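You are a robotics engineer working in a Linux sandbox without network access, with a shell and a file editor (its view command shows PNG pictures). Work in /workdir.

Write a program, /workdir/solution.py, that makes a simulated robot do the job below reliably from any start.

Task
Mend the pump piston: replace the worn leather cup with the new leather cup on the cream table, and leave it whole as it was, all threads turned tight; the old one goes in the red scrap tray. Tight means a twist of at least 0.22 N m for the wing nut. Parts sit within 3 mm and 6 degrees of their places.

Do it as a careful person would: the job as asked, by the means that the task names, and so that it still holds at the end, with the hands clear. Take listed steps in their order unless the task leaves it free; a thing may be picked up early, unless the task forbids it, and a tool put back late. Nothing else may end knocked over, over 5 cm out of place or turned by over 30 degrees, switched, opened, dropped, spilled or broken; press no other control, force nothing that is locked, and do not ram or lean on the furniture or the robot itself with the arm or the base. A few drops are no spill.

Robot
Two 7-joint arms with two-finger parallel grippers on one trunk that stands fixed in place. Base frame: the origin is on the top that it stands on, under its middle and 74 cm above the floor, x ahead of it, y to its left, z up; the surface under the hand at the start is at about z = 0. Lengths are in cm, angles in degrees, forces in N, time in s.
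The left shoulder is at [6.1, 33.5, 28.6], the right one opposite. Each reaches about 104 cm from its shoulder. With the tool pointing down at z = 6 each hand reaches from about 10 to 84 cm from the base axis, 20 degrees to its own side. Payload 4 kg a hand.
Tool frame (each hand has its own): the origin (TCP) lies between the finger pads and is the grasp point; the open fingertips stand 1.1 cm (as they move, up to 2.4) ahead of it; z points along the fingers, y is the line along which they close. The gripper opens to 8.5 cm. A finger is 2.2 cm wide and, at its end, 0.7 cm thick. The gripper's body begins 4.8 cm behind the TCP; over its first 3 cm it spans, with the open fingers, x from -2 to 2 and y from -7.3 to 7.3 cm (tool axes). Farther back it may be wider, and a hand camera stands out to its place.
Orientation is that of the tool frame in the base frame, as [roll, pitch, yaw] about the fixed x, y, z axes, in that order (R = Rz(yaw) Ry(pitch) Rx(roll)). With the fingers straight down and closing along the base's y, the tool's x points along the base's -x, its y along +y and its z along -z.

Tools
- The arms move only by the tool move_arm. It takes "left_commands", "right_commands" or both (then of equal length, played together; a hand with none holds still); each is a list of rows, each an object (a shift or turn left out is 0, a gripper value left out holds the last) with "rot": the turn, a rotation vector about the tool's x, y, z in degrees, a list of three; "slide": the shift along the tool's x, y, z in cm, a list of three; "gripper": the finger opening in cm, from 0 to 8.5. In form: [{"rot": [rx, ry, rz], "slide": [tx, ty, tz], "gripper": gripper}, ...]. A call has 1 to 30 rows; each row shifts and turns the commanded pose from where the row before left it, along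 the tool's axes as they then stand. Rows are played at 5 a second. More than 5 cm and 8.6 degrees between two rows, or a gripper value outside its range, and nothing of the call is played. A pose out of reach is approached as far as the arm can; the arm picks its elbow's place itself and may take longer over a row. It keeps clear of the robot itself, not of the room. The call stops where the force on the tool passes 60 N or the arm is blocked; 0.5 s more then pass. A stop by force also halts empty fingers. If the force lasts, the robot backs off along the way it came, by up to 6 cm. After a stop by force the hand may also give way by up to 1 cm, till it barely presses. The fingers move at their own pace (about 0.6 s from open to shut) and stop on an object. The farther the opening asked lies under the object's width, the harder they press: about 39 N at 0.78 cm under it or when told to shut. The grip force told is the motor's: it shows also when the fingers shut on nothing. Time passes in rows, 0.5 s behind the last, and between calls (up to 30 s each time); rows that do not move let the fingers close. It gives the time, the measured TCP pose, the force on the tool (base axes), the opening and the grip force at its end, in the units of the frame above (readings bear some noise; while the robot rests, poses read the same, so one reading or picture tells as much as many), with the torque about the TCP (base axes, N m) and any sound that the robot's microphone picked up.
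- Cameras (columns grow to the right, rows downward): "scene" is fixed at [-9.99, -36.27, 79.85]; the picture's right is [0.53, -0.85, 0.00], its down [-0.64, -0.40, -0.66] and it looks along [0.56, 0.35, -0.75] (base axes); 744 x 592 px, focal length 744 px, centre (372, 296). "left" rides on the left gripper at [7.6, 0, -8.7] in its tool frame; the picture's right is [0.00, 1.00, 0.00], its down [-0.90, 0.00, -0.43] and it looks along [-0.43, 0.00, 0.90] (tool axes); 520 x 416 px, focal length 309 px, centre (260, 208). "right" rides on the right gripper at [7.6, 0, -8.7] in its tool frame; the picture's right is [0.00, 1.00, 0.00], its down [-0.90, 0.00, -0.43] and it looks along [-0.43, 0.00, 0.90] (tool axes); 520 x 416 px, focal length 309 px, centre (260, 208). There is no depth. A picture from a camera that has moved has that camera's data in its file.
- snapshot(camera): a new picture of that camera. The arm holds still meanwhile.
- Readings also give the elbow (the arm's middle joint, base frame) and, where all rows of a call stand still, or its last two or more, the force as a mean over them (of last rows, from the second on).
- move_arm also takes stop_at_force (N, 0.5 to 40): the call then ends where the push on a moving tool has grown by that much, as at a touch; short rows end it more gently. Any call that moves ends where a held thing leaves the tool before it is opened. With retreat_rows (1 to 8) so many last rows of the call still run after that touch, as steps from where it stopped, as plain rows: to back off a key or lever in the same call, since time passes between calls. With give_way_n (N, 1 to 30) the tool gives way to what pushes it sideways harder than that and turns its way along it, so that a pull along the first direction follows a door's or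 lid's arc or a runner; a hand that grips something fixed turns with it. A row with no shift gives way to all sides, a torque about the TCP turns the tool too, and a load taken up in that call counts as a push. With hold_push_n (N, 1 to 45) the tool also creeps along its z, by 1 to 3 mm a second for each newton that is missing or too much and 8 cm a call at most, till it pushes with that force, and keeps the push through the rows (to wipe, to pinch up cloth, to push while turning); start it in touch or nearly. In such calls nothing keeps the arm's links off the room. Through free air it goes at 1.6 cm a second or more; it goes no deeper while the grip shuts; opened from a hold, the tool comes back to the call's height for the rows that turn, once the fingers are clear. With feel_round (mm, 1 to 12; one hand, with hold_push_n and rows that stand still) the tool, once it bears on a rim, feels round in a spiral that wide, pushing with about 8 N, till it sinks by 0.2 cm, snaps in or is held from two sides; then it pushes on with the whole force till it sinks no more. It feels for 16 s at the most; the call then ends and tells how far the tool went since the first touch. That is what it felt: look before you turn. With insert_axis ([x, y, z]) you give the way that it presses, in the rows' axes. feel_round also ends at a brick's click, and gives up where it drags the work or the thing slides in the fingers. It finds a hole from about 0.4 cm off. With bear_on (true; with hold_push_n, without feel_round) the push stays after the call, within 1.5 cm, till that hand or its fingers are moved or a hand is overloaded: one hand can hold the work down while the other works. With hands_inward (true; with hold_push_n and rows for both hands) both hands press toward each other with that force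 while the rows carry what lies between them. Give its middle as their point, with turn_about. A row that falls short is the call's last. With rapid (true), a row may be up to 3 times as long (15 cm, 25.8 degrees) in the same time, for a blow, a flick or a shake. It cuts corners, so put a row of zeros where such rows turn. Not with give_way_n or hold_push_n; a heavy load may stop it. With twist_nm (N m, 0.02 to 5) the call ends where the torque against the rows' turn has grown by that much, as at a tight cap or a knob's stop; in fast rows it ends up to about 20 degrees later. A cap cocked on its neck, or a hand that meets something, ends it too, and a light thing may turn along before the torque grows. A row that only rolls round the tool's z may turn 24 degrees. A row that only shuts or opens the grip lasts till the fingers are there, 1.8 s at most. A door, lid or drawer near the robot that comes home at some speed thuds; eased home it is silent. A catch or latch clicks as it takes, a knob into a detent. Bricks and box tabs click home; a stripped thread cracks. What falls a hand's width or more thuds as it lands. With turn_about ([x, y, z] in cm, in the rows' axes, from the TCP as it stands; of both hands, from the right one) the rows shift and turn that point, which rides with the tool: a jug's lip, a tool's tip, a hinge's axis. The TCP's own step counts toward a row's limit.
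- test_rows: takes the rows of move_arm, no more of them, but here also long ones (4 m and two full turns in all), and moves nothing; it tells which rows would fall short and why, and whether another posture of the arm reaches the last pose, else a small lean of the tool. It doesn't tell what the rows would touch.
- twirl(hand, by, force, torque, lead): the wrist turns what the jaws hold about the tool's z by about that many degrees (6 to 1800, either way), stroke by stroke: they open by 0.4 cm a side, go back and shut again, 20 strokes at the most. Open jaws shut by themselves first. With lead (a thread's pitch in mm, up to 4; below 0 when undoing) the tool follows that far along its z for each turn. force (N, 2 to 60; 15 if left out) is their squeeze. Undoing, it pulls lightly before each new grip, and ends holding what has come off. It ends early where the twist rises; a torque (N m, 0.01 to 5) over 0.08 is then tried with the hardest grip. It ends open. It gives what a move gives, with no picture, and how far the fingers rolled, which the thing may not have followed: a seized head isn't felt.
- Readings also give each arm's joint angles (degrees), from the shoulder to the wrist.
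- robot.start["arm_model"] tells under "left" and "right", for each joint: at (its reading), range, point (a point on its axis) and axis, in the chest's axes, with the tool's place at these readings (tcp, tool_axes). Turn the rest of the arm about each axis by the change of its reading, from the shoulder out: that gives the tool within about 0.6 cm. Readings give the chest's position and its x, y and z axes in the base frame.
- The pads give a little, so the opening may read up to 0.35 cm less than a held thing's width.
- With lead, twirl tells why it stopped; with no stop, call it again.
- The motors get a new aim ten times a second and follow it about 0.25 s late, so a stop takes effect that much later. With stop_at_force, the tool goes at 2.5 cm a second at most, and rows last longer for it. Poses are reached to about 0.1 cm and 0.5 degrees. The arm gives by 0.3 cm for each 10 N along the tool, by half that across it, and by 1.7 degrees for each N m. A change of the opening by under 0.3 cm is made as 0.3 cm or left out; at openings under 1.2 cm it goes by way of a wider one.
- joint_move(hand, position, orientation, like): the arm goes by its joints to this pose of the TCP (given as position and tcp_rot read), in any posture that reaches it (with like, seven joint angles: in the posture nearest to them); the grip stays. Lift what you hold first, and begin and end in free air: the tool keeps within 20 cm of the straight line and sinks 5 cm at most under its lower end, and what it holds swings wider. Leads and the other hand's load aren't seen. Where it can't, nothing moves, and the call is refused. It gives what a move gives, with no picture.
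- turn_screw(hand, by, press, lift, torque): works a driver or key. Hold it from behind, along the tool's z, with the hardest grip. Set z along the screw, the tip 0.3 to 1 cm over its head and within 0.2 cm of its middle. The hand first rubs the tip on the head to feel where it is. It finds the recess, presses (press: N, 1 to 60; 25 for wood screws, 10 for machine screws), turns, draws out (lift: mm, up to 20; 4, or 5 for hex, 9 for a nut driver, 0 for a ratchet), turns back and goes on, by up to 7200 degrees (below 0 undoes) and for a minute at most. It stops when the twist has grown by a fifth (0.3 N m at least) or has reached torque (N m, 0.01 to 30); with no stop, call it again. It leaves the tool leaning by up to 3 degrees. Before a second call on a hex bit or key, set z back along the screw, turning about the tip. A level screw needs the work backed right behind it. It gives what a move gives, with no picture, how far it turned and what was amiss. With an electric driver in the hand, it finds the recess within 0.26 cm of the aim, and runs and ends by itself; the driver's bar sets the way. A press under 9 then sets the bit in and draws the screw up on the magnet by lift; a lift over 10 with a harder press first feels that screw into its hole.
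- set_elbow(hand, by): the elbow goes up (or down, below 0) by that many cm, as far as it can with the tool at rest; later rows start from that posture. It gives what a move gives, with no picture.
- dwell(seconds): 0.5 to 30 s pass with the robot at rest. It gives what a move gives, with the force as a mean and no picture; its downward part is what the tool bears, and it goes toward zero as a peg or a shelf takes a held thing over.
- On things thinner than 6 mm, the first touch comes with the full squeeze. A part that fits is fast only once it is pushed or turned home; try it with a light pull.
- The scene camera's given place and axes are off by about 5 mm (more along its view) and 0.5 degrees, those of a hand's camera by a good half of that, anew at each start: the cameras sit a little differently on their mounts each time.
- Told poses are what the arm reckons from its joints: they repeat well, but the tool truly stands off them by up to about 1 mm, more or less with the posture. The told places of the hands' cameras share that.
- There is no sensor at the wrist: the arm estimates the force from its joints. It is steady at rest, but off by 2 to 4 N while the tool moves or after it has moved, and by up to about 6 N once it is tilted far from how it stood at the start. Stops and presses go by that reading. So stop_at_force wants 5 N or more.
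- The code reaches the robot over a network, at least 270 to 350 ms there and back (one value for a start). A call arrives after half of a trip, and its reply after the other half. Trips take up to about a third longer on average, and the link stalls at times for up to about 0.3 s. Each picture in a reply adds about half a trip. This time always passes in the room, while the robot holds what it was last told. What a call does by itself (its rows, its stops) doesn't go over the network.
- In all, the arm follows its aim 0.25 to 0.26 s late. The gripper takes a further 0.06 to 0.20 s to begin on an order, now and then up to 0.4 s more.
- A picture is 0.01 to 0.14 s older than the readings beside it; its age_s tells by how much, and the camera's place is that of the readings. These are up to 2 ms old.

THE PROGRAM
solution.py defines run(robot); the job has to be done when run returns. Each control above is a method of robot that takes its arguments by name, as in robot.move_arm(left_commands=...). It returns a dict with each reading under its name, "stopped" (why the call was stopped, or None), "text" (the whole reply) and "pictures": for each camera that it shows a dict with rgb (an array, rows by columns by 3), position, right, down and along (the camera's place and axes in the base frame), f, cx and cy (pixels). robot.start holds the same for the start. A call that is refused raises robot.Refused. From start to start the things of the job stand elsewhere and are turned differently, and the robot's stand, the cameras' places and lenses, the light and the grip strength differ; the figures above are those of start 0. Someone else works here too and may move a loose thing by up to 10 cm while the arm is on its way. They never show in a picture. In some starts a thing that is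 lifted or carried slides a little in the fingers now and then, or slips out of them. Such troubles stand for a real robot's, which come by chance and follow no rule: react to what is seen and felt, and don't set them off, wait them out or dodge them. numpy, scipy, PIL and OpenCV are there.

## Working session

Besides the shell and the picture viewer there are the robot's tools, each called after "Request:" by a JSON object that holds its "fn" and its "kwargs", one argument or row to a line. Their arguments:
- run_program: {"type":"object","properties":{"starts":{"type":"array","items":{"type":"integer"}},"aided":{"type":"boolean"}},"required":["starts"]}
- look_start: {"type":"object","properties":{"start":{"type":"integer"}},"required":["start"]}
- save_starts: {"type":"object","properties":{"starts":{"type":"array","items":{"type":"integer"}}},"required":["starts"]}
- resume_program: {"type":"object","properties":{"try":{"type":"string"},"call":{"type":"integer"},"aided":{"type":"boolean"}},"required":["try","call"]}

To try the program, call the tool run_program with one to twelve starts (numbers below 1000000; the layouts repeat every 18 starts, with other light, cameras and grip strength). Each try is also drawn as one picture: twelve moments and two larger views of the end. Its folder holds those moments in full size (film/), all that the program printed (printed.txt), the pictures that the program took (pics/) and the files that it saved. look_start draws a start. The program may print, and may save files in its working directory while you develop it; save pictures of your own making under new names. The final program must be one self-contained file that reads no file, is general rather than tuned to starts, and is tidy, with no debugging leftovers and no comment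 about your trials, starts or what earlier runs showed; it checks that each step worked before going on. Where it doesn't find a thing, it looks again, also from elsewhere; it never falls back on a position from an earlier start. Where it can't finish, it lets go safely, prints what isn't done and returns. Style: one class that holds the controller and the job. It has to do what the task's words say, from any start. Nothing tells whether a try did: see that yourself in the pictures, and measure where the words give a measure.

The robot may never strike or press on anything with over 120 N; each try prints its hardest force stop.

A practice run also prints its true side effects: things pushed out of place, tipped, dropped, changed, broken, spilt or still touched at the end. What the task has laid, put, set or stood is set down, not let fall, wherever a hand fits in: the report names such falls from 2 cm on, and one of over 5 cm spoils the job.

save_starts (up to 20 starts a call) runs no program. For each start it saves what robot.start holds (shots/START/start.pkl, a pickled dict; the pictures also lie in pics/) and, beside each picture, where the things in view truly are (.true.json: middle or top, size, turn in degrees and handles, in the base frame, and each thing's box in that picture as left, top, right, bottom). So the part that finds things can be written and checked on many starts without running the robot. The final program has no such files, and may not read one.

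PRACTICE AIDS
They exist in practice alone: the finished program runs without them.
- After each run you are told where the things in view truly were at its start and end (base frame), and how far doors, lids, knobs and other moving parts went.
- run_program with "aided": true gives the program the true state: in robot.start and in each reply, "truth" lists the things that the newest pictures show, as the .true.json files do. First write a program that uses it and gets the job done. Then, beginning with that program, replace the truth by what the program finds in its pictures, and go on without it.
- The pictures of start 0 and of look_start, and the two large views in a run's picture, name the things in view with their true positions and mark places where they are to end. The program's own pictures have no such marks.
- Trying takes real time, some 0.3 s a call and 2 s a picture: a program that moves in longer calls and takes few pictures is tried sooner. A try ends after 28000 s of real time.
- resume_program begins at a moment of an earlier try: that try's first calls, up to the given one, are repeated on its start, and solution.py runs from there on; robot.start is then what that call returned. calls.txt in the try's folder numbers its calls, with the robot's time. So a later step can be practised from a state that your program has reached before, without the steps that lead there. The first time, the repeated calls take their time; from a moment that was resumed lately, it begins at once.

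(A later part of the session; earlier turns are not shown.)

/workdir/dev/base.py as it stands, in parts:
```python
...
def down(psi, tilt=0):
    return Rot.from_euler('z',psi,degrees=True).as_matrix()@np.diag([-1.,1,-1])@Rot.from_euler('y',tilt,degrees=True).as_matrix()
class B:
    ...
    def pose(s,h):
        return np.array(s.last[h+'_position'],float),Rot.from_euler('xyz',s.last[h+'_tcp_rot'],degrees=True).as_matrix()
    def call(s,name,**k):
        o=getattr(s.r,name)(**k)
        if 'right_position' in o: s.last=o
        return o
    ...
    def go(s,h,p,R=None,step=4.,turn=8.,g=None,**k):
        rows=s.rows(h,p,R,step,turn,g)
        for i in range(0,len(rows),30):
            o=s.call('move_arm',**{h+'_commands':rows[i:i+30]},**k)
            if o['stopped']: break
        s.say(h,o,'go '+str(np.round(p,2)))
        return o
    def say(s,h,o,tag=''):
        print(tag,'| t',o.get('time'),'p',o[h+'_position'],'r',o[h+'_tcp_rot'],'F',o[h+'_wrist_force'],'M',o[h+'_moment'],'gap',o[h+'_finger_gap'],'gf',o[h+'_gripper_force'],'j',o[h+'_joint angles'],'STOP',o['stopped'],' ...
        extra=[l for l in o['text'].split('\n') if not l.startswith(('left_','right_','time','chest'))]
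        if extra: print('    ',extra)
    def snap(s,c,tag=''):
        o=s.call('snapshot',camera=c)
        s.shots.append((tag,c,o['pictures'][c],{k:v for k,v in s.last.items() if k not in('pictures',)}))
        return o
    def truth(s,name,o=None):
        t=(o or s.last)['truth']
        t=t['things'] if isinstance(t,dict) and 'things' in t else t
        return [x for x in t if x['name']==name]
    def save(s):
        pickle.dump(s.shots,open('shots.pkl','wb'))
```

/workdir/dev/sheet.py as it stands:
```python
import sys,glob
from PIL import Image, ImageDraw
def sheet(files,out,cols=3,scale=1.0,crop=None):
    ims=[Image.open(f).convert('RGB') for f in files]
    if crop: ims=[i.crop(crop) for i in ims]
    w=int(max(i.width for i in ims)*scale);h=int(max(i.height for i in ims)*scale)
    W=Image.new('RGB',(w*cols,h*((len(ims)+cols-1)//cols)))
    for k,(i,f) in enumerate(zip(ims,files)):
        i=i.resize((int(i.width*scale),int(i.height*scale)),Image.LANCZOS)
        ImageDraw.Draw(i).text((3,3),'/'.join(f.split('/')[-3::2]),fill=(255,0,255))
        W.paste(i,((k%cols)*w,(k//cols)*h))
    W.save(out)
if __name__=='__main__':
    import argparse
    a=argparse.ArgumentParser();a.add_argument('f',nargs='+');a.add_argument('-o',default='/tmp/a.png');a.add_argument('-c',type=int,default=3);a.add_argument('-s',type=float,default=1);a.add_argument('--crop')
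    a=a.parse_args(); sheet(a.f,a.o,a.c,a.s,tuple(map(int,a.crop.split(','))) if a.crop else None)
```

View /tmp/a.png

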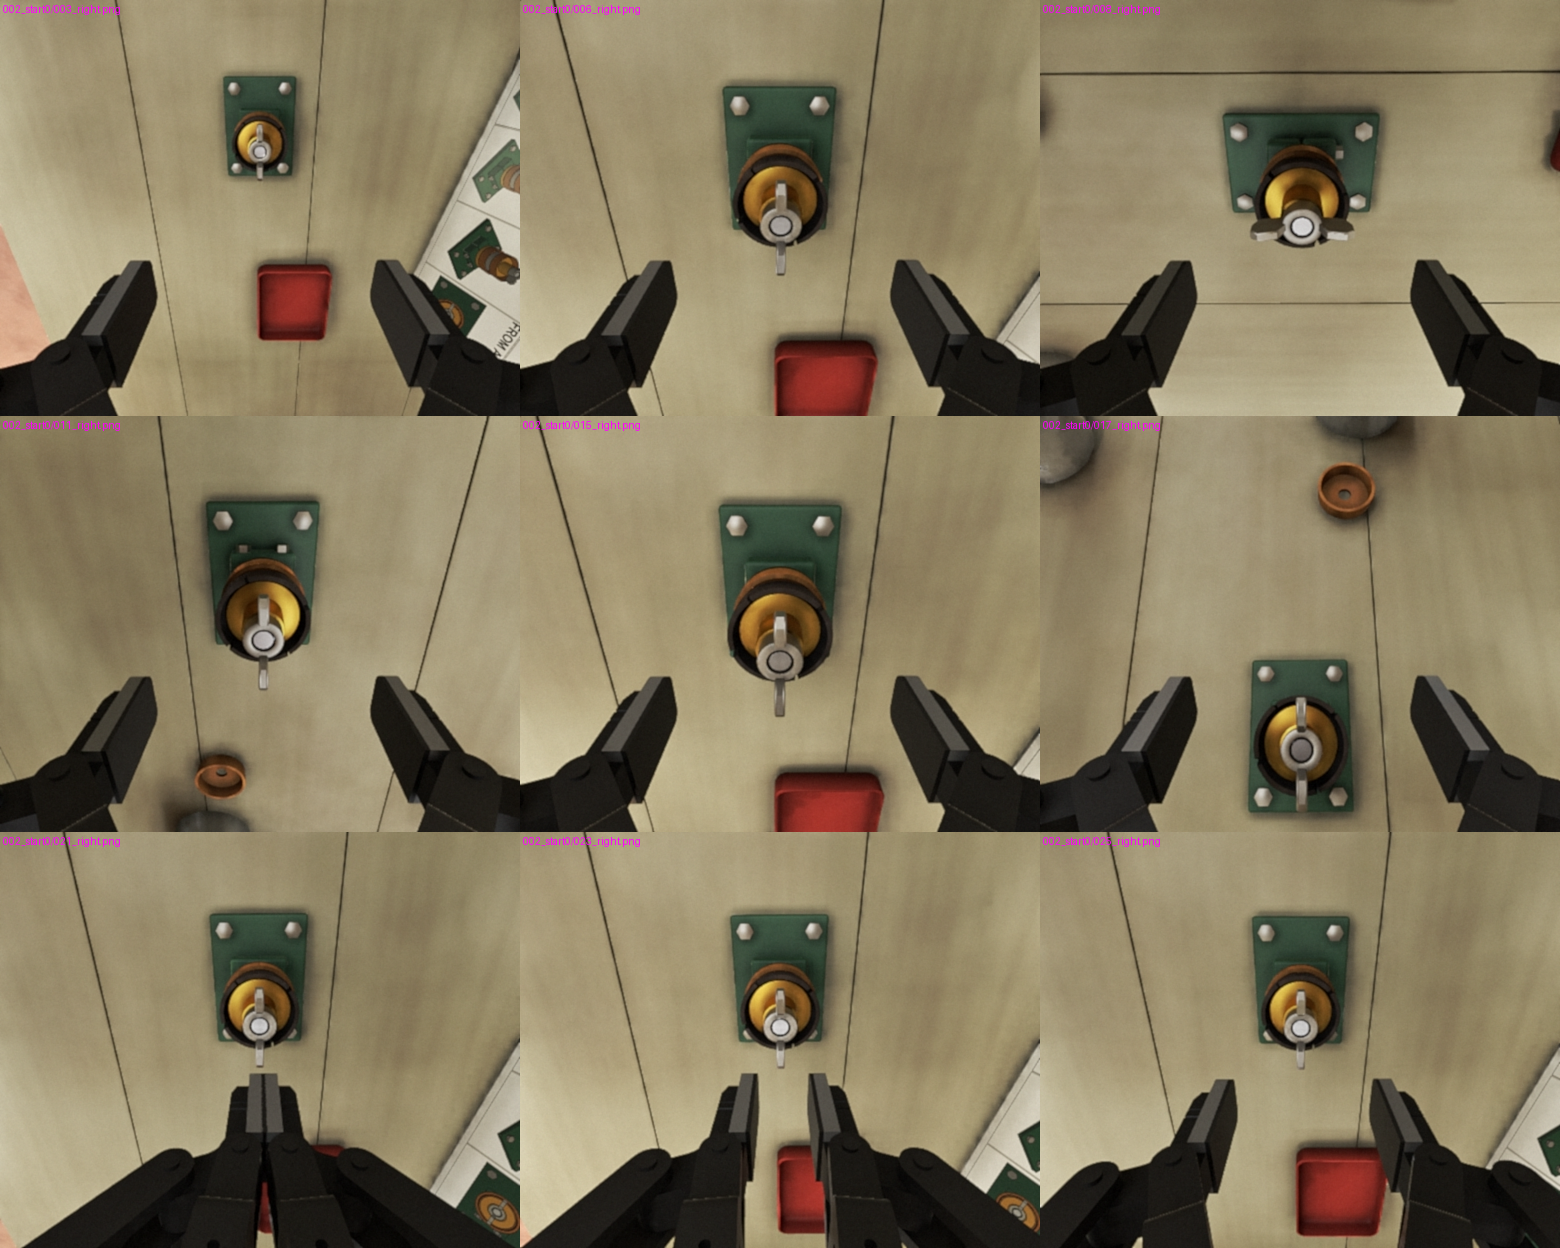

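```bash
cd /workdir; python3 dev/sheet.py runs/002_start0/pics/{008,015}_right.png -c 2 -s 4 --crop 170,80,360,310
```

```text
(no output)
```

View /tmp/a.png

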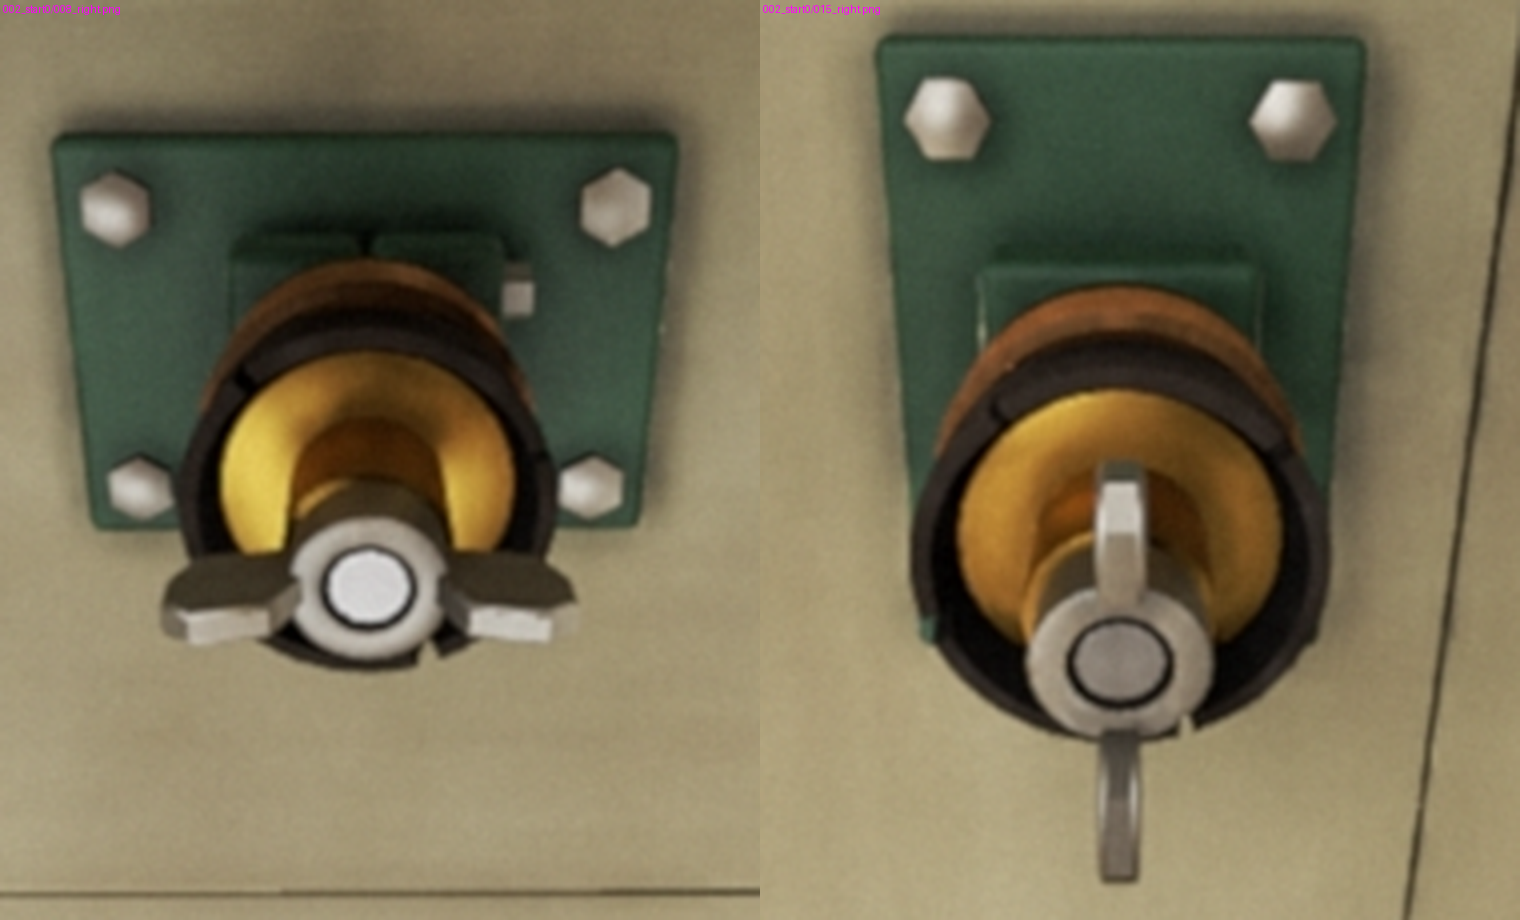

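```bash
cd /workdir; cat dev/base.py > solution.py; cat >> solution.py <<'E'
def run(robot):
    b=B(robot); h='right'
    c=np.array(b.truth('wing nut')[0]['centre']); c[2]=0
    b.go('left',b.pose('left')[0]+[0,10,12])
    b.go(h,c+[0,-8,25],down(60))
    b.go(h,c+[0,-6,14],down(90,-64.5)); b.snap(h)
    b.go(h,c+[0,-8,25],down(60))
    b.go(h,c+[0,0,20],down(-60))
    b.go(h,c+[0,0,20],down(-180),g=4)
    z=12.2
    b.go(h,c+[0,0,z],down(-180),step=2); b.snap(h)
    def grip(g):
        o=b.call('move_arm',right_commands=[{'gripper':g}]); b.say(h,o,'grip')
    def nut():
        o=b.snap(h); print('   NUT',b.truth('wing nut',o))
    for k in range(4):
        grip(0); nut()
        for j in range(4):
            o=b.call('move_arm',right_commands=[{'rot':[0,0,-15],'slide':[0,0,-0.015]}]*3); b.say(h,o,'turn'); print(b.truth('wing nut',o))
        grip(8.5); nut()
        n=b.truth('wing nut',b.snap('scene'))[0]
        b.go(h,c+[0,0,z+n['centre'][2]-10.6],down(-90))
        b.go(h,c+[0,0,z+n['centre'][2]-10.6],down(-180))
    b.save()
E
```

```text
(no output)
```

Request:
{"fn": "run_program", "kwargs": {
  "starts": [0],
  "aided": true
}}

```text
start 0: the program ran to its end; ended at 95 s after 53 calls; force stops 0; side effects: none; picture: runs/003_start0/film.png
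truly, at the start (base frame, cm): leather cup middle [35.0, -6.5, 5.0], turned 0.0 degrees; piston spacer middle [35.0, -6.5, 5.7], turned 0.0 degrees; leather cup middle [12.2, -1.9, 0.8], turned -97.0 degrees; brass follower middle [35.0, -6.5, 8.4], turned 0.0 degrees; wing nut middle [35.0, -6.5, 10.6], turned 0.0 degrees; worn leather cup middle [35.0, -6.5, 7.6], turned 0.0 degrees; pump scrap top [62.0, -1.5, 0.4], turned 0.0 degrees; leaflet middle [46.0, 28.8, 13.3], turned -10.0 degrees; red scrap tray middle [62.0, -1.5, 1.2], turned 0.0 degrees
truly, at the end (base frame, cm): leather cup middle [35.0, -6.5, 5.0], turned 0.0 degrees; piston spacer middle [35.0, -6.5, 5.7], turned 0.0 degrees; leather cup middle [12.2, -1.9, 0.8], turned -97.0 degrees; brass follower middle [35.0, -6.5, 8.4], turned 0.0 degrees; wing nut middle [35.0, -6.5, 11.0], turned -2.0 degrees; worn leather cup middle [35.0, -6.5, 7.6], turned 0.0 degrees; pump scrap top [62.0, -1.5, 0.4], turned 0.0 degrees; red scrap tray middle [62.0, -1.5, 1.2], turned 0.0 degrees; leaflet middle [46.0, 28.8, 13.3], turned -10.0 degrees
2.0]}]
turn | t 80.5 p [34.99, -6.61, 12.56] r [179.7, 0.4, 45.3] F [-0.6, -5.0, 1.6] M [-0.17, 0.01, -0.05] gap 2.08 gf 38.8 j [-3.4, 59.8, -85.8, 110.2, 62.2, 77.0, -57.1] STOP None pics []
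     ["right joints allow a turn about the tool's z of: [240.0, -240.0]"]
[{'name': 'wing nut', 'centre': [35.0, -6.5, 10.9], 'size': [5.2, 2.1, 2.1], 'yaw': -136.0, 'tilt': 0, 'foot_top_z': [9.9, 12.0]}]
turn | t 82.2 p [35.03, -6.63, 12.6] r [179.7, 0.5, 90.3] F [-0.7, -4.6, 1.5] M [-0.11, 0.04, 0.02] gap 2.08 gf 38.8 j [-2.9, 67.4, -93.9, 110.4, 67.6, 86.3, -17.1] STOP None pics []
     ["right joints allow a turn about the tool's z of: [290.0, -200.0]"]
[{'name': 'wing nut', 'centre': [35.0, -6.5, 10.9], 'size': [5.2, 2.1, 2.1], 'yaw': -91.0, 'tilt': 0, 'foot_top_z': [9.9, 12.0]}]
turn | t 83.8 p [35.08, -6.62, 12.62] r [180.0, 0.4, 135.2] F [0.9, -4.6, -0.2] M [-0.08, -0.1, 0.0] gap 2.08 gf 38.5 j [-1.9, 74.4, -101.0, 110.6, 71.7, 94.8, 24.3] STOP None pics []
     ["right joints allow a turn about the tool's z of: [330.0, -150.0]"]
[{'name': 'wing nut', 'centre': [35.0, -6.5, 11.0], 'size': [5.2, 2.1, 2.1], 'yaw': -46.0, 'tilt': 0, 'foot_top_z': [9.9, 12.0]}]
turn | t 85.4 p [35.1, -6.54, 12.64] r [-179.7, 0.2, -179.8] F [0.2, -5.0, 0.3] M [0.09, -0.19, -0.01] gap 2.08 gf 38.2 j [0.1, 80.5, -107.3, 110.4, 74.8, 102.9, 66.5] STOP None pics []
     ["right joints allow a turn about the tool's z of: [360.0, -110.0]"]
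[{'name': 'wing nut', 'centre': [35.0, -6.5, 11.0], 'size': [5.2, 2.1, 2.1], 'yaw': -2.0, 'tilt': 0, 'foot_top_z': [9.9, 12.0]}]
grip | t 87.5 p [35.1, -6.52, 12.64] r [-179.8, 0.3, -179.8] F [-1.1, 0.0, -0.5] M [0.03, -0.09, 0.02] gap 8.53 gf 0.2 j [0.0, 80.4, -107.3, 110.5, 74.8, 102.8, 66.6] STOP None pics []
     ["right joints allow a turn about the tool's z of: [360.0, -110.0]"]
   NUT [{'name': 'wing nut', 'centre': [35.0, -6.5, 11.0], 'size': [5.2, 2.1, 2.1], 'yaw': -2.0, 'tilt': 0, 'foot_top_z': [9.9, 12.0]}]
go [35.  -6.5 12.6] | t 91.9 p [34.82, -6.43, 12.67] r [-179.7, 0.1, 90.0] F [0.1, 0.0, -0.1] M [0.05, 0.08, 0.04] gap 8.53 gf 0.0 j [-3.2, 66.8, -93.3, 110.2, 66.8, 85.1, -16.8] STOP None pics []
     ["right joints allow a turn about the tool's z of: [290.0, -200.0]"]
go [35.  -6.5 12.6] | t 95.1 p [35.02, -6.5, 12.52] r [-179.9, -0.1, 0.0] F [-0.6, -0.7, -1.5] M [0.15, -0.05, 0.09] gap 8.53 gf 0.0 j [-3.1, 54.0, -79.5, 110.6, 58.1, 69.8, -98.2] STOP None pics []
     ["right joints allow a turn about the tool's z of: [200.0, -290.0]"]
```

```bash
cd /workdir; grep -v "joints allow" runs/003_start0/printed.txt | sed "s/'size': \[5.2, 2.1, 2.1\], //; s/'name': 'wing nut', //; s/STOP None pics \[\]//" | head -48; python3 dev/sheet.py $(ls runs/003_start0/pics/*right.png | tail -n +2| head -4) -c 2 -s 1.6
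```

```text
go [43.72 24.55 43.07] | t 1.7 p [43.69, 24.58, 43.02] r [-179.9, 0.1, 180.0] F [-0.3, 0.4, -1.1] M [-0.03, -0.02, -0.07] gap 8.53 gf 0.1 j [-3.6, 11.2, -20.9, 72.1, 4.0, 97.2, 163.5] 
go [ 35.  -14.5  25. ] | t 4.3 p [34.98, -14.45, 24.92] r [179.9, -0.1, -120.1] F [0.2, -0.3, 1.6] M [0.12, 0.0, 0.09] gap 8.53 gf 0.1 j [-24.2, 39.1, -92.4, 106.6, 39.8, 78.8, 161.7] 
go [ 35.  -12.5  14. ] | t 7.5 p [35.08, -12.72, 15.56] r [176.5, 55.9, -96.9] F [-0.2, -0.6, -1.3] M [0.19, 0.03, -0.13] gap 8.53 gf 0.1 j [-32.5, 124.2, -144.3, 136.2, 83.0, 94.7, 175.2] 
go [ 35.  -14.5  25. ] | t 10.7 p [35.05, -14.46, 25.07] r [-179.9, -0.3, -119.9] F [0.0, 0.6, -1.1] M [-0.06, 0.07, -0.1] gap 8.53 gf 0.1 j [-15.8, 61.7, -113.7, 106.4, 55.4, 102.1, 139.7] 
go [35.  -6.5 20. ] | t 14.8 p [35.0, -6.59, 19.9] r [-179.8, 0.1, 120.1] F [-0.4, -0.5, 0.6] M [0.19, -0.09, 0.15] gap 8.53 gf 0.1 j [-4.9, 41.6, -77.8, 104.1, 43.1, 71.6, 34.4] 
go [35.  -6.5 20. ] | t 18.9 p [34.95, -6.45, 20.09] r [-179.8, -0.2, -0.5] F [0.2, -0.2, 0.2] M [0.06, 0.15, 0.03] gap 3.97 gf 0.0 j [9.8, 24.5, -44.9, 104.7, 20.1, 58.8, -63.0] 
go [35.  -6.5 12.2] | t 20.6 p [34.95, -6.5, 12.2] r [180.0, 0.0, 0.3] F [0.5, 0.5, 0.8] M [-0.02, 0.15, -0.04] gap 3.97 gf 0.1 j [13.8, 32.0, -40.3, 111.4, 28.1, 46.7, -69.4] 
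grip | t 22.5 p [34.99, -6.6, 12.18] r [179.9, 0.0, 0.2] F [0.2, -3.1, 1.8] M [0.11, 0.17, -0.03] gap 2.08 gf 38.7 j [13.9, 32.0, -40.2, 111.4, 28.1, 46.8, -69.4] 
   NUT [{'centre': [35.0, -6.5, 10.6], 'yaw': 0.0, 'tilt': 0, 'foot_top_z': [9.6, 11.7]}]
turn | t 24.7 p [35.0, -6.59, 12.2] r [179.9, 0.0, 45.0] F [-0.7, -3.5, 0.9] M [-0.09, 0.07, -0.03] gap 2.08 gf 38.8 j [6.3, 37.1, -53.3, 111.1, 38.3, 51.5, -34.5] 
[{'centre': [35.0, -6.5, 10.7], 'yaw': 45.0, 'tilt': 0, 'foot_top_z': [9.6, 11.7]}]
turn | t 26.3 p [35.0, -6.59, 12.22] r [179.8, 0.0, 90.2] F [1.3, -3.7, 1.2] M [0.3, 0.19, -0.04] gap 2.08 gf 39.0 j [0.2, 44.8, -67.0, 111.0, 49.2, 59.2, 0.4] 
[{'centre': [35.0, -6.5, 10.7], 'yaw': 90.0, 'tilt': 0, 'foot_top_z': [9.6, 11.7]}]
turn | t 27.9 p [35.02, -6.58, 12.23] r [179.9, 0.1, 135.1] F [0.9, -2.5, 0.3] M [0.14, 0.2, -0.07] gap 2.08 gf 39.0 j [-2.9, 53.3, -78.1, 110.9, 57.6, 68.4, 37.3] 
[{'centre': [35.0, -6.5, 10.7], 'yaw': 135.0, 'tilt': 0, 'foot_top_z': [9.7, 11.8]}]
turn | t 29.5 p [35.02, -6.58, 12.26] r [180.0, 0.3, -179.8] F [0.0, -2.8, 0.8] M [0.1, -0.08, 0.0] gap 2.08 gf 38.1 j [-3.7, 61.3, -87.2, 110.9, 64.0, 77.8, 76.5] 
[{'centre': [35.0, -6.5, 10.7], 'yaw': 180.0, 'tilt': 0, 'foot_top_z': [9.7, 11.8]}]
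grip | t 31.2 p [34.99, -6.53, 12.27] r [179.9, 0.2, -179.5] F [-0.9, 0.0, 0.5] M [0.12, -0.06, 0.05] gap 8.53 gf 0.1 j [-3.6, 61.3, -87.2, 110.9, 64.0, 77.7, 76.7] 
   NUT [{'centre': [35.0, -6.5, 10.7], 'yaw': 180.0, 'tilt': 0, 'foot_top_z': [9.7, 11.8]}]
go [35.  -6.5 12.3] | t 35.6 p [35.04, -6.51, 12.28] r [-179.7, 0.2, 89.8] F [-0.3, 0.6, 0.3] M [-0.01, 0.15, 0.13] gap 8.53 gf 0.1 j [-0.7, 47.2, -70.0, 110.3, 51.1, 62.1, -1.7] 
go [35.  -6.5 12.3] | t 38.9 p [35.03, -6.5, 12.33] r [-179.7, 0.1, 0.0] F [-0.5, -0.7, -0.6] M [0.0, 0.02, 0.03] gap 8.53 gf 0.1 j [8.8, 34.7, -48.2, 111.1, 33.8, 49.2, -75.0] 
grip | t 40.8 p [35.04, -6.59, 12.29] r [-179.8, 0.1, 0.1] F [-0.5, -3.0, 0.2] M [0.01, -0.03, 0.07] gap 2.08 gf 38.6 j [8.7, 34.8, -48.3, 111.1, 33.8, 49.3, -74.8] 
   NUT [{'centre': [35.0, -6.5, 10.7], 'yaw': 180.0, 'tilt': 0, 'foot_top_z': [9.7, 11.8]}]
turn | t 42.9 p [35.03, -6.56, 12.31] r [-179.9, 0.0, 45.0] F [1.3, -3.8, 0.5] M [0.2, 0.21, -0.01] gap 2.08 gf 38.6 j [2.2, 41.4, -61.6, 110.8, 44.5, 55.9, -40.3] 
[{'centre': [35.0, -6.5, 10.8], 'yaw': -135.0, 'tilt': 0, 'foot_top_z': [9.7, 11.8]}]
turn | t 44.4 p [35.02, -6.54, 12.33] r [-180.0, -0.1, 90.3] F [0.0, 0.1, 0.8] M [-0.1, 0.08, -0.03] gap 2.08 gf 39.0 j [-2.0, 49.4, -73.5, 110.8, 53.9, 64.2, -3.9] 
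[{'centre': [35.0, -6.5, 10.8], 'yaw': -90.0, 'tilt': 0, 'foot_top_z': [9.7, 11.8]}]
turn | t 46.0 p [35.0, -6.57, 12.36] r [-179.9, 0.0, 135.2] F [-0.7, -0.4, 0.3] M [0.08, 0.02, 0.01] gap 2.08 gf 38.3 j [-3.6, 59.1, -84.8, 110.5, 61.9, 75.3, 33.4] 
[{'centre': [35.0, -6.5, 10.8], 'yaw': -45.0, 'tilt': 0, 'foot_top_z': [9.7, 11.8]}]
turn | t 47.6 p [34.99, -6.58, 12.39] r [-180.0, 0.3, -179.9] F [-1.3, -0.5, -0.6] M [0.14, 0.0, 0.09] gap 2.08 gf 38.3 j [-2.5, 72.1, -98.4, 110.9, 70.6, 91.3, 70.2] 
[{'centre': [35.0, -6.5, 10.8], 'yaw': 0.0, 'tilt': 0, 'foot_top_z': [9.8, 11.9]}]
grip | t 49.4 p [34.96, -6.53, 12.39] r [179.6, 0.0, -180.0] F [-0.5, -0.2, -1.0] M [0.14, 0.01, 0.03] gap 8.53 gf 0.1 j [-2.8, 72.2, -98.5, 110.9, 70.5, 90.9, 70.3] 
   NUT [{'centre': [35.0, -6.5, 10.8], 'yaw': -1.0, 'tilt': 0, 'foot_top_z': [9.8, 11.9]}]
go [35.  -6.5 12.4] | t 53.8 p [35.04, -6.57, 12.39] r [179.9, 0.3, 89.9] F [0.0, -0.8, 0.3] M [0.13, 0.07, 0.03] gap 8.53 gf 0.1 j [-3.4, 60.0, -85.7, 110.5, 62.7, 76.7, -12.7] 
go [35.  -6.5 12.4] | t 57.1 p [34.95, -6.47, 12.38] r [179.8, 0.1, 0.1] F [0.2, 0.8, -0.3] M [0.02, 0.12, -0.05] gap 8.53 gf 0.0 j [-0.2, 46.0, -68.8, 110.5, 50.1, 61.0, -90.7] 
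grip | t 59.0 p [35.03, -6.58, 12.43] r [179.5, 0.2, 0.3] F [0.8, -2.2, -0.2] M [-0.12, 0.08, 0.12] gap 2.08 gf 38.7 j [-0.1, 46.1, -68.7, 110.2, 49.9, 61.5, -90.3] 
   NUT [{'centre': [35.0, -6.5, 10.8], 'yaw': -1.0, 'tilt': 0, 'foot_top_z': [9.8, 11.9]}]
turn | t 61.1 p [35.01, -6.57, 12.45] r [179.5, 0.0, 45.0] F [-0.1, -2.3, 0.3] M [-0.33, -0.1, 0.05] gap 2.08 gf 39.3 j [-2.7, 53.9, -79.2, 110.7, 58.3, 69.9, -53.6] 
[{'centre': [35.0, -6.5, 10.8], 'yaw': 44.0, 'tilt': 0, 'foot_top_z': [9.8, 11.9]}]
turn | t 62.8 p [35.02, -6.56, 12.48] r [179.8, 0.3, 90.1] F [0.5, -3.2, -0.3] M [0.02, -0.04, 0.0] gap 2.08 gf 39.1 j [-3.4, 62.3, -88.4, 110.5, 64.4, 79.7, -14.1] 
[{'centre': [35.0, -6.5, 10.9], 'yaw': 89.0, 'tilt': 0, 'foot_top_z': [9.8, 11.9]}]
turn | t 64.4 p [35.02, -6.55, 12.49] r [179.9, 0.1, 135.0] F [1.3, -2.6, 0.1] M [-0.2, -0.11, 0.0] gap 2.08 gf 38.7 j [-3.0, 69.8, -96.2, 110.7, 69.1, 88.5, 26.5] 
[{'centre': [35.0, -6.5, 10.9], 'yaw': 134.0, 'tilt': 0, 'foot_top_z': [9.8, 11.9]}]
turn | t 66.0 p [35.02, -6.55, 12.52] r [-179.9, 0.2, -179.8] F [1.2, -3.0, -0.2] M [0.06, 0.12, 0.06] gap 2.08 gf 39.2 j [-1.4, 76.3, -102.8, 110.6, 72.7, 97.0, 68.4] 
[{'centre': [35.0, -6.5, 10.9], 'yaw': 179.0, 'tilt': 0, 'foot_top_z': [9.9, 12.0]}]
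grip | t 68.9 p [35.01, -6.53, 12.51] r [179.9, 0.2, -179.8] F [0.1, 0.7, -0.5] M [0.01, 0.1, 0.1] gap 8.53 gf 0.1 j [-1.6, 76.4, -102.9, 110.8, 72.8, 96.8, 68.4] 
   NUT [{'centre': [35.0, -6.5, 10.9], 'yaw': 179.0, 'tilt': 0, 'foot_top_z': [9.9, 12.0]}]
go [35.  -6.5 12.5] | t 73.3 p [35.01, -6.45, 12.51] r [-179.6, -0.1, 89.7] F [0.3, 0.1, 0.2] M [0.04, 0.03, 0.08] gap 8.53 gf 0.0 j [-3.6, 65.0, -91.1, 110.2, 65.6, 82.4, -15.5] 
```

View /tmp/a.png

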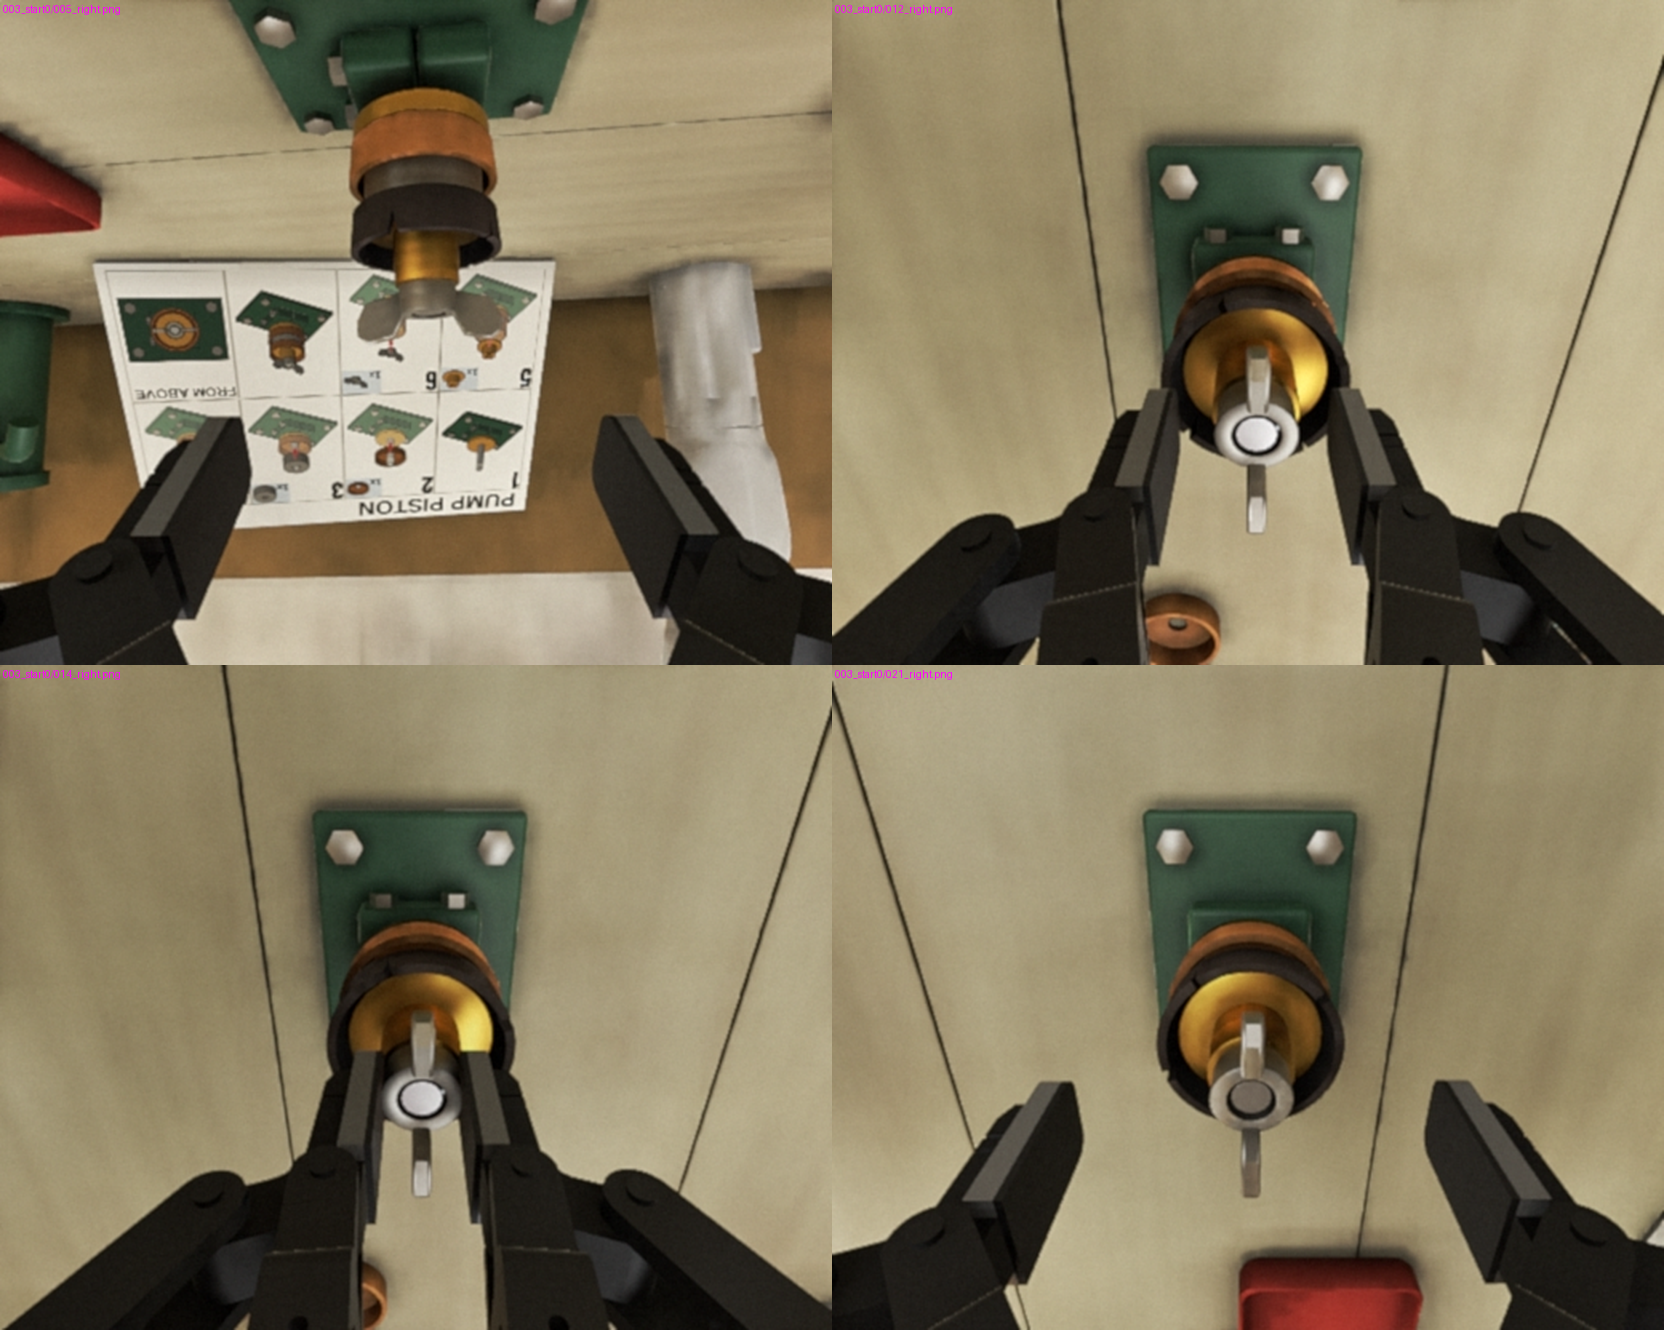

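```bash
cd /workdir; sed -i "s/if not l.startswith(('left_','right_','time','chest'))/if not l.startswith(('left_','right_','time','chest')) and 'joints allow' not in l/; s/,'pics',list(o.get('pictures',{})))/)/" dev/base.py; cat dev/base.py > solution.py; cat >> solution.py <<'E'
def run(robot):
    b=B(robot); h='right'
    c=np.array(b.truth('wing nut')[0]['centre']); c[2]=0
    b.go('left',b.pose('left')[0]+[0,10,12])
    b.go(h,c+[0,0,20],down(0),g=4)
    z=12.2
    def mv(rows,tag='',**k):
        o=b.call('move_arm',right_commands=rows,**k); b.say(h,o,tag); nut(o)
    def nut(o):
        t=b.truth('wing nut',o)
        if t: print('   NUT',t[0]['centre'],t[0]['yaw'],t[0]['tilt'],t[0]['foot_top_z'])
    b.go(h,c+[0,0,z],down(0),step=2); b.snap(h)
    mv([{'gripper':0}],'grip')
    for i in range(8): mv([{'rot':[0,0,-2]},{},{},{}],'undo2')
    for i in range(12): mv([{'rot':[0,0,2]},{},{},{}],'tight2')
    mv([{'rot':[0,0,-8]}],'back')
    mv([{'rot':[0,0,-20]}]*2,'undo')
    mv([{'rot':[0,0,4]}]*20,'twist stop',twist_nm=0.3)
    o=b.call('dwell',seconds=1); b.say(h,o,'dwell')
    mv([{'rot':[0,0,-20]}]*2,'undo')
    o=b.call('twirl',hand=h,by=60,force=30,torque=0.3,lead=1.75); b.say(h,o,'twirl'); nut(o)
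    b.snap(h)
    o=b.call('twirl',hand=h,by=-720,force=30,lead=-1.75); b.say(h,o,'twirl'); nut(o)
    b.snap(h)
    o=b.call('twirl',hand=h,by=-1800,force=30,lead=-1.75); b.say(h,o,'twirl'); nut(o)
    b.snap(h)
    b.save()
E
```

```text
(no output)
```

Request:
{"fn": "run_program", "kwargs": {
  "starts": [0],
  "aided": true
}}

```text
start 0: the program ran to its end; ended at 209 s after 36 calls; force stops 0; side effects: none; picture: runs/004_start0/film.png
truly, at the start (base frame, cm): leather cup middle [35.0, -6.5, 5.0], turned 0.0 degrees; piston spacer middle [35.0, -6.5, 5.7], turned 0.0 degrees; leather cup middle [12.2, -1.9, 0.8], turned -97.0 degrees; brass follower middle [35.0, -6.5, 8.4], turned 0.0 degrees; wing nut middle [35.0, -6.5, 10.6], turned 0.0 degrees; worn leather cup middle [35.0, -6.5, 7.6], turned 0.0 degrees; pump scrap top [62.0, -1.5, 0.4], turned 0.0 degrees; leaflet middle [46.0, 28.8, 13.3], turned -10.0 degrees; red scrap tray middle [62.0, -1.5, 1.2], turned 0.0 degrees
truly, at the end (base frame, cm): leather cup middle [35.0, -6.5, 5.0], turned 0.0 degrees; piston spacer middle [35.0, -6.5, 5.7], turned 0.0 degrees; leather cup middle [12.2, -1.9, 0.8], turned -97.0 degrees; brass follower middle [35.0, -6.5, 8.4], turned 0.0 degrees; wing nut middle [35.0, -6.5, 10.8], turned -67.0 degrees; worn leather cup middle [35.0, -6.5, 7.6], turned 0.0 degrees; pump scrap top [62.0, -1.5, 0.4], turned 0.0 degrees; red scrap tray middle [62.0, -1.5, 1.2], turned 0.0 degrees; leaflet middle [46.0, 28.8, 13.3], turned -10.0 degrees
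0.0, 0.3, 174.2] F [-0.4, -1.6, 0.1] M [-0.13, 0.12, 0.1] gap 2.08 gf 38.8 j [4.7, 38.5, -56.5, 111.2, 41.0, 52.9, 92.2] STOP None
   NUT [35.0, -6.5, 10.6] -5.0 0 [9.6, 11.7]
tight2 | t 41.6 p [35.02, -6.59, 12.27] r [180.0, 0.0, 172.2] F [-0.7, -3.2, 1.0] M [-0.18, 0.09, 0.09] gap 2.08 gf 38.9 j [4.7, 38.4, -56.2, 111.0, 40.4, 52.8, 90.9] STOP None
   NUT [35.0, -6.5, 10.6] -7.0 0 [9.6, 11.7]
back | t 42.6 p [35.01, -6.59, 12.27] r [180.0, 0.3, -179.9] F [-1.7, -4.2, 1.0] M [-0.09, 0.07, 0.01] gap 2.08 gf 38.7 j [3.9, 39.3, -58.0, 111.2, 42.1, 53.7, 97.0] STOP None
   NUT [35.0, -6.5, 10.6] 1.0 0 [9.6, 11.7]
undo | t 44.0 p [35.03, -6.56, 12.3] r [-179.9, 0.1, -140.2] F [-0.4, -4.3, 1.5] M [0.0, -0.07, 0.05] gap 2.08 gf 38.7 j [-3.4, 57.3, -82.7, 110.7, 60.9, 73.2, 119.0] STOP None
   NUT [35.0, -6.5, 10.7] 40.0 0 [9.6, 11.7]
twist stop | t 49.7 p [34.98, -6.57, 12.23] r [179.9, 0.1, 139.9] F [-1.2, -3.6, 1.2] M [-0.09, 0.07, -0.07] gap 1.99 gf 38.6 j [0.3, 44.5, -66.6, 111.1, 48.9, 58.9, 50.4] STOP None
   NUT [35.0, -6.5, 10.6] -22.0 0 [9.6, 11.7]
dwell | t 51.6 p [34.98, -6.57, 12.23] r [179.9, 0.1, 139.8] F [-1.3, -2.9, 0.4] M [0.01, 0.02, -0.09] gap 1.99 gf 38.6 j [0.3, 44.5, -66.6, 111.0, 48.8, 58.9, 50.3] STOP None
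undo | t 52.9 p [34.99, -6.57, 12.26] r [-180.0, 0.1, 179.9] F [-0.6, -4.4, 1.4] M [-0.08, 0.15, 0.01] gap 1.95 gf 38.7 j [-3.6, 63.6, -89.4, 110.8, 65.3, 80.5, 74.9] STOP None
   NUT [35.0, -6.5, 10.7] 20.0 0 [9.6, 11.7]
twirl | t 66.6 p [35.01, -6.57, 12.25] r [-179.9, 0.2, 163.4] F [0.5, -1.5, 0.3] M [0.29, 0.12, 0.07] gap 3.0 gf 0.2 j [-3.4, 58.3, -83.8, 110.8, 61.7, 74.4, 61.8] STOP the twist at the wrist rose to the torque asked for
     ['fingers rolled: 41.0', 'strokes: 2', 'stopped: the twist at the wrist rose to the torque asked for']
   NUT [35.0, -6.5, 10.6] -33.0 0 [9.6, 11.7]
twirl | t 131.0 p [35.03, -6.57, 12.36] r [180.0, 0.7, 19.6] F [0.0, -0.4, -0.6] M [0.21, 0.08, 0.04] gap 7.6 gf 0.1 j [17.1, 30.7, -35.0, 110.6, 23.4, 46.5, -45.3] STOP it turns too hard, or the strokes slip, at about 0.67 N m
     ['fingers rolled: -101.0', 'strokes: 6', 'stopped: it turns too hard, or the strokes slip, at about 0.67 N m']
   NUT [35.0, -6.5, 10.6] -3.0 0 [9.6, 11.7]
twirl | t 208.0 p [35.03, -6.59, 12.82] r [179.9, -0.3, -90.3] F [-0.3, 0.0, -0.2] M [0.08, 0.01, 0.07] gap 2.96 gf 0.0 j [-3.0, 53.5, -79.3, 110.1, 57.1, 70.1, 172.3] STOP None
     ['fingers rolled: -970.0', 'strokes: 6']
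   NUT [35.0, -6.5, 10.8] -67.0 0 [9.7, 11.8]
```

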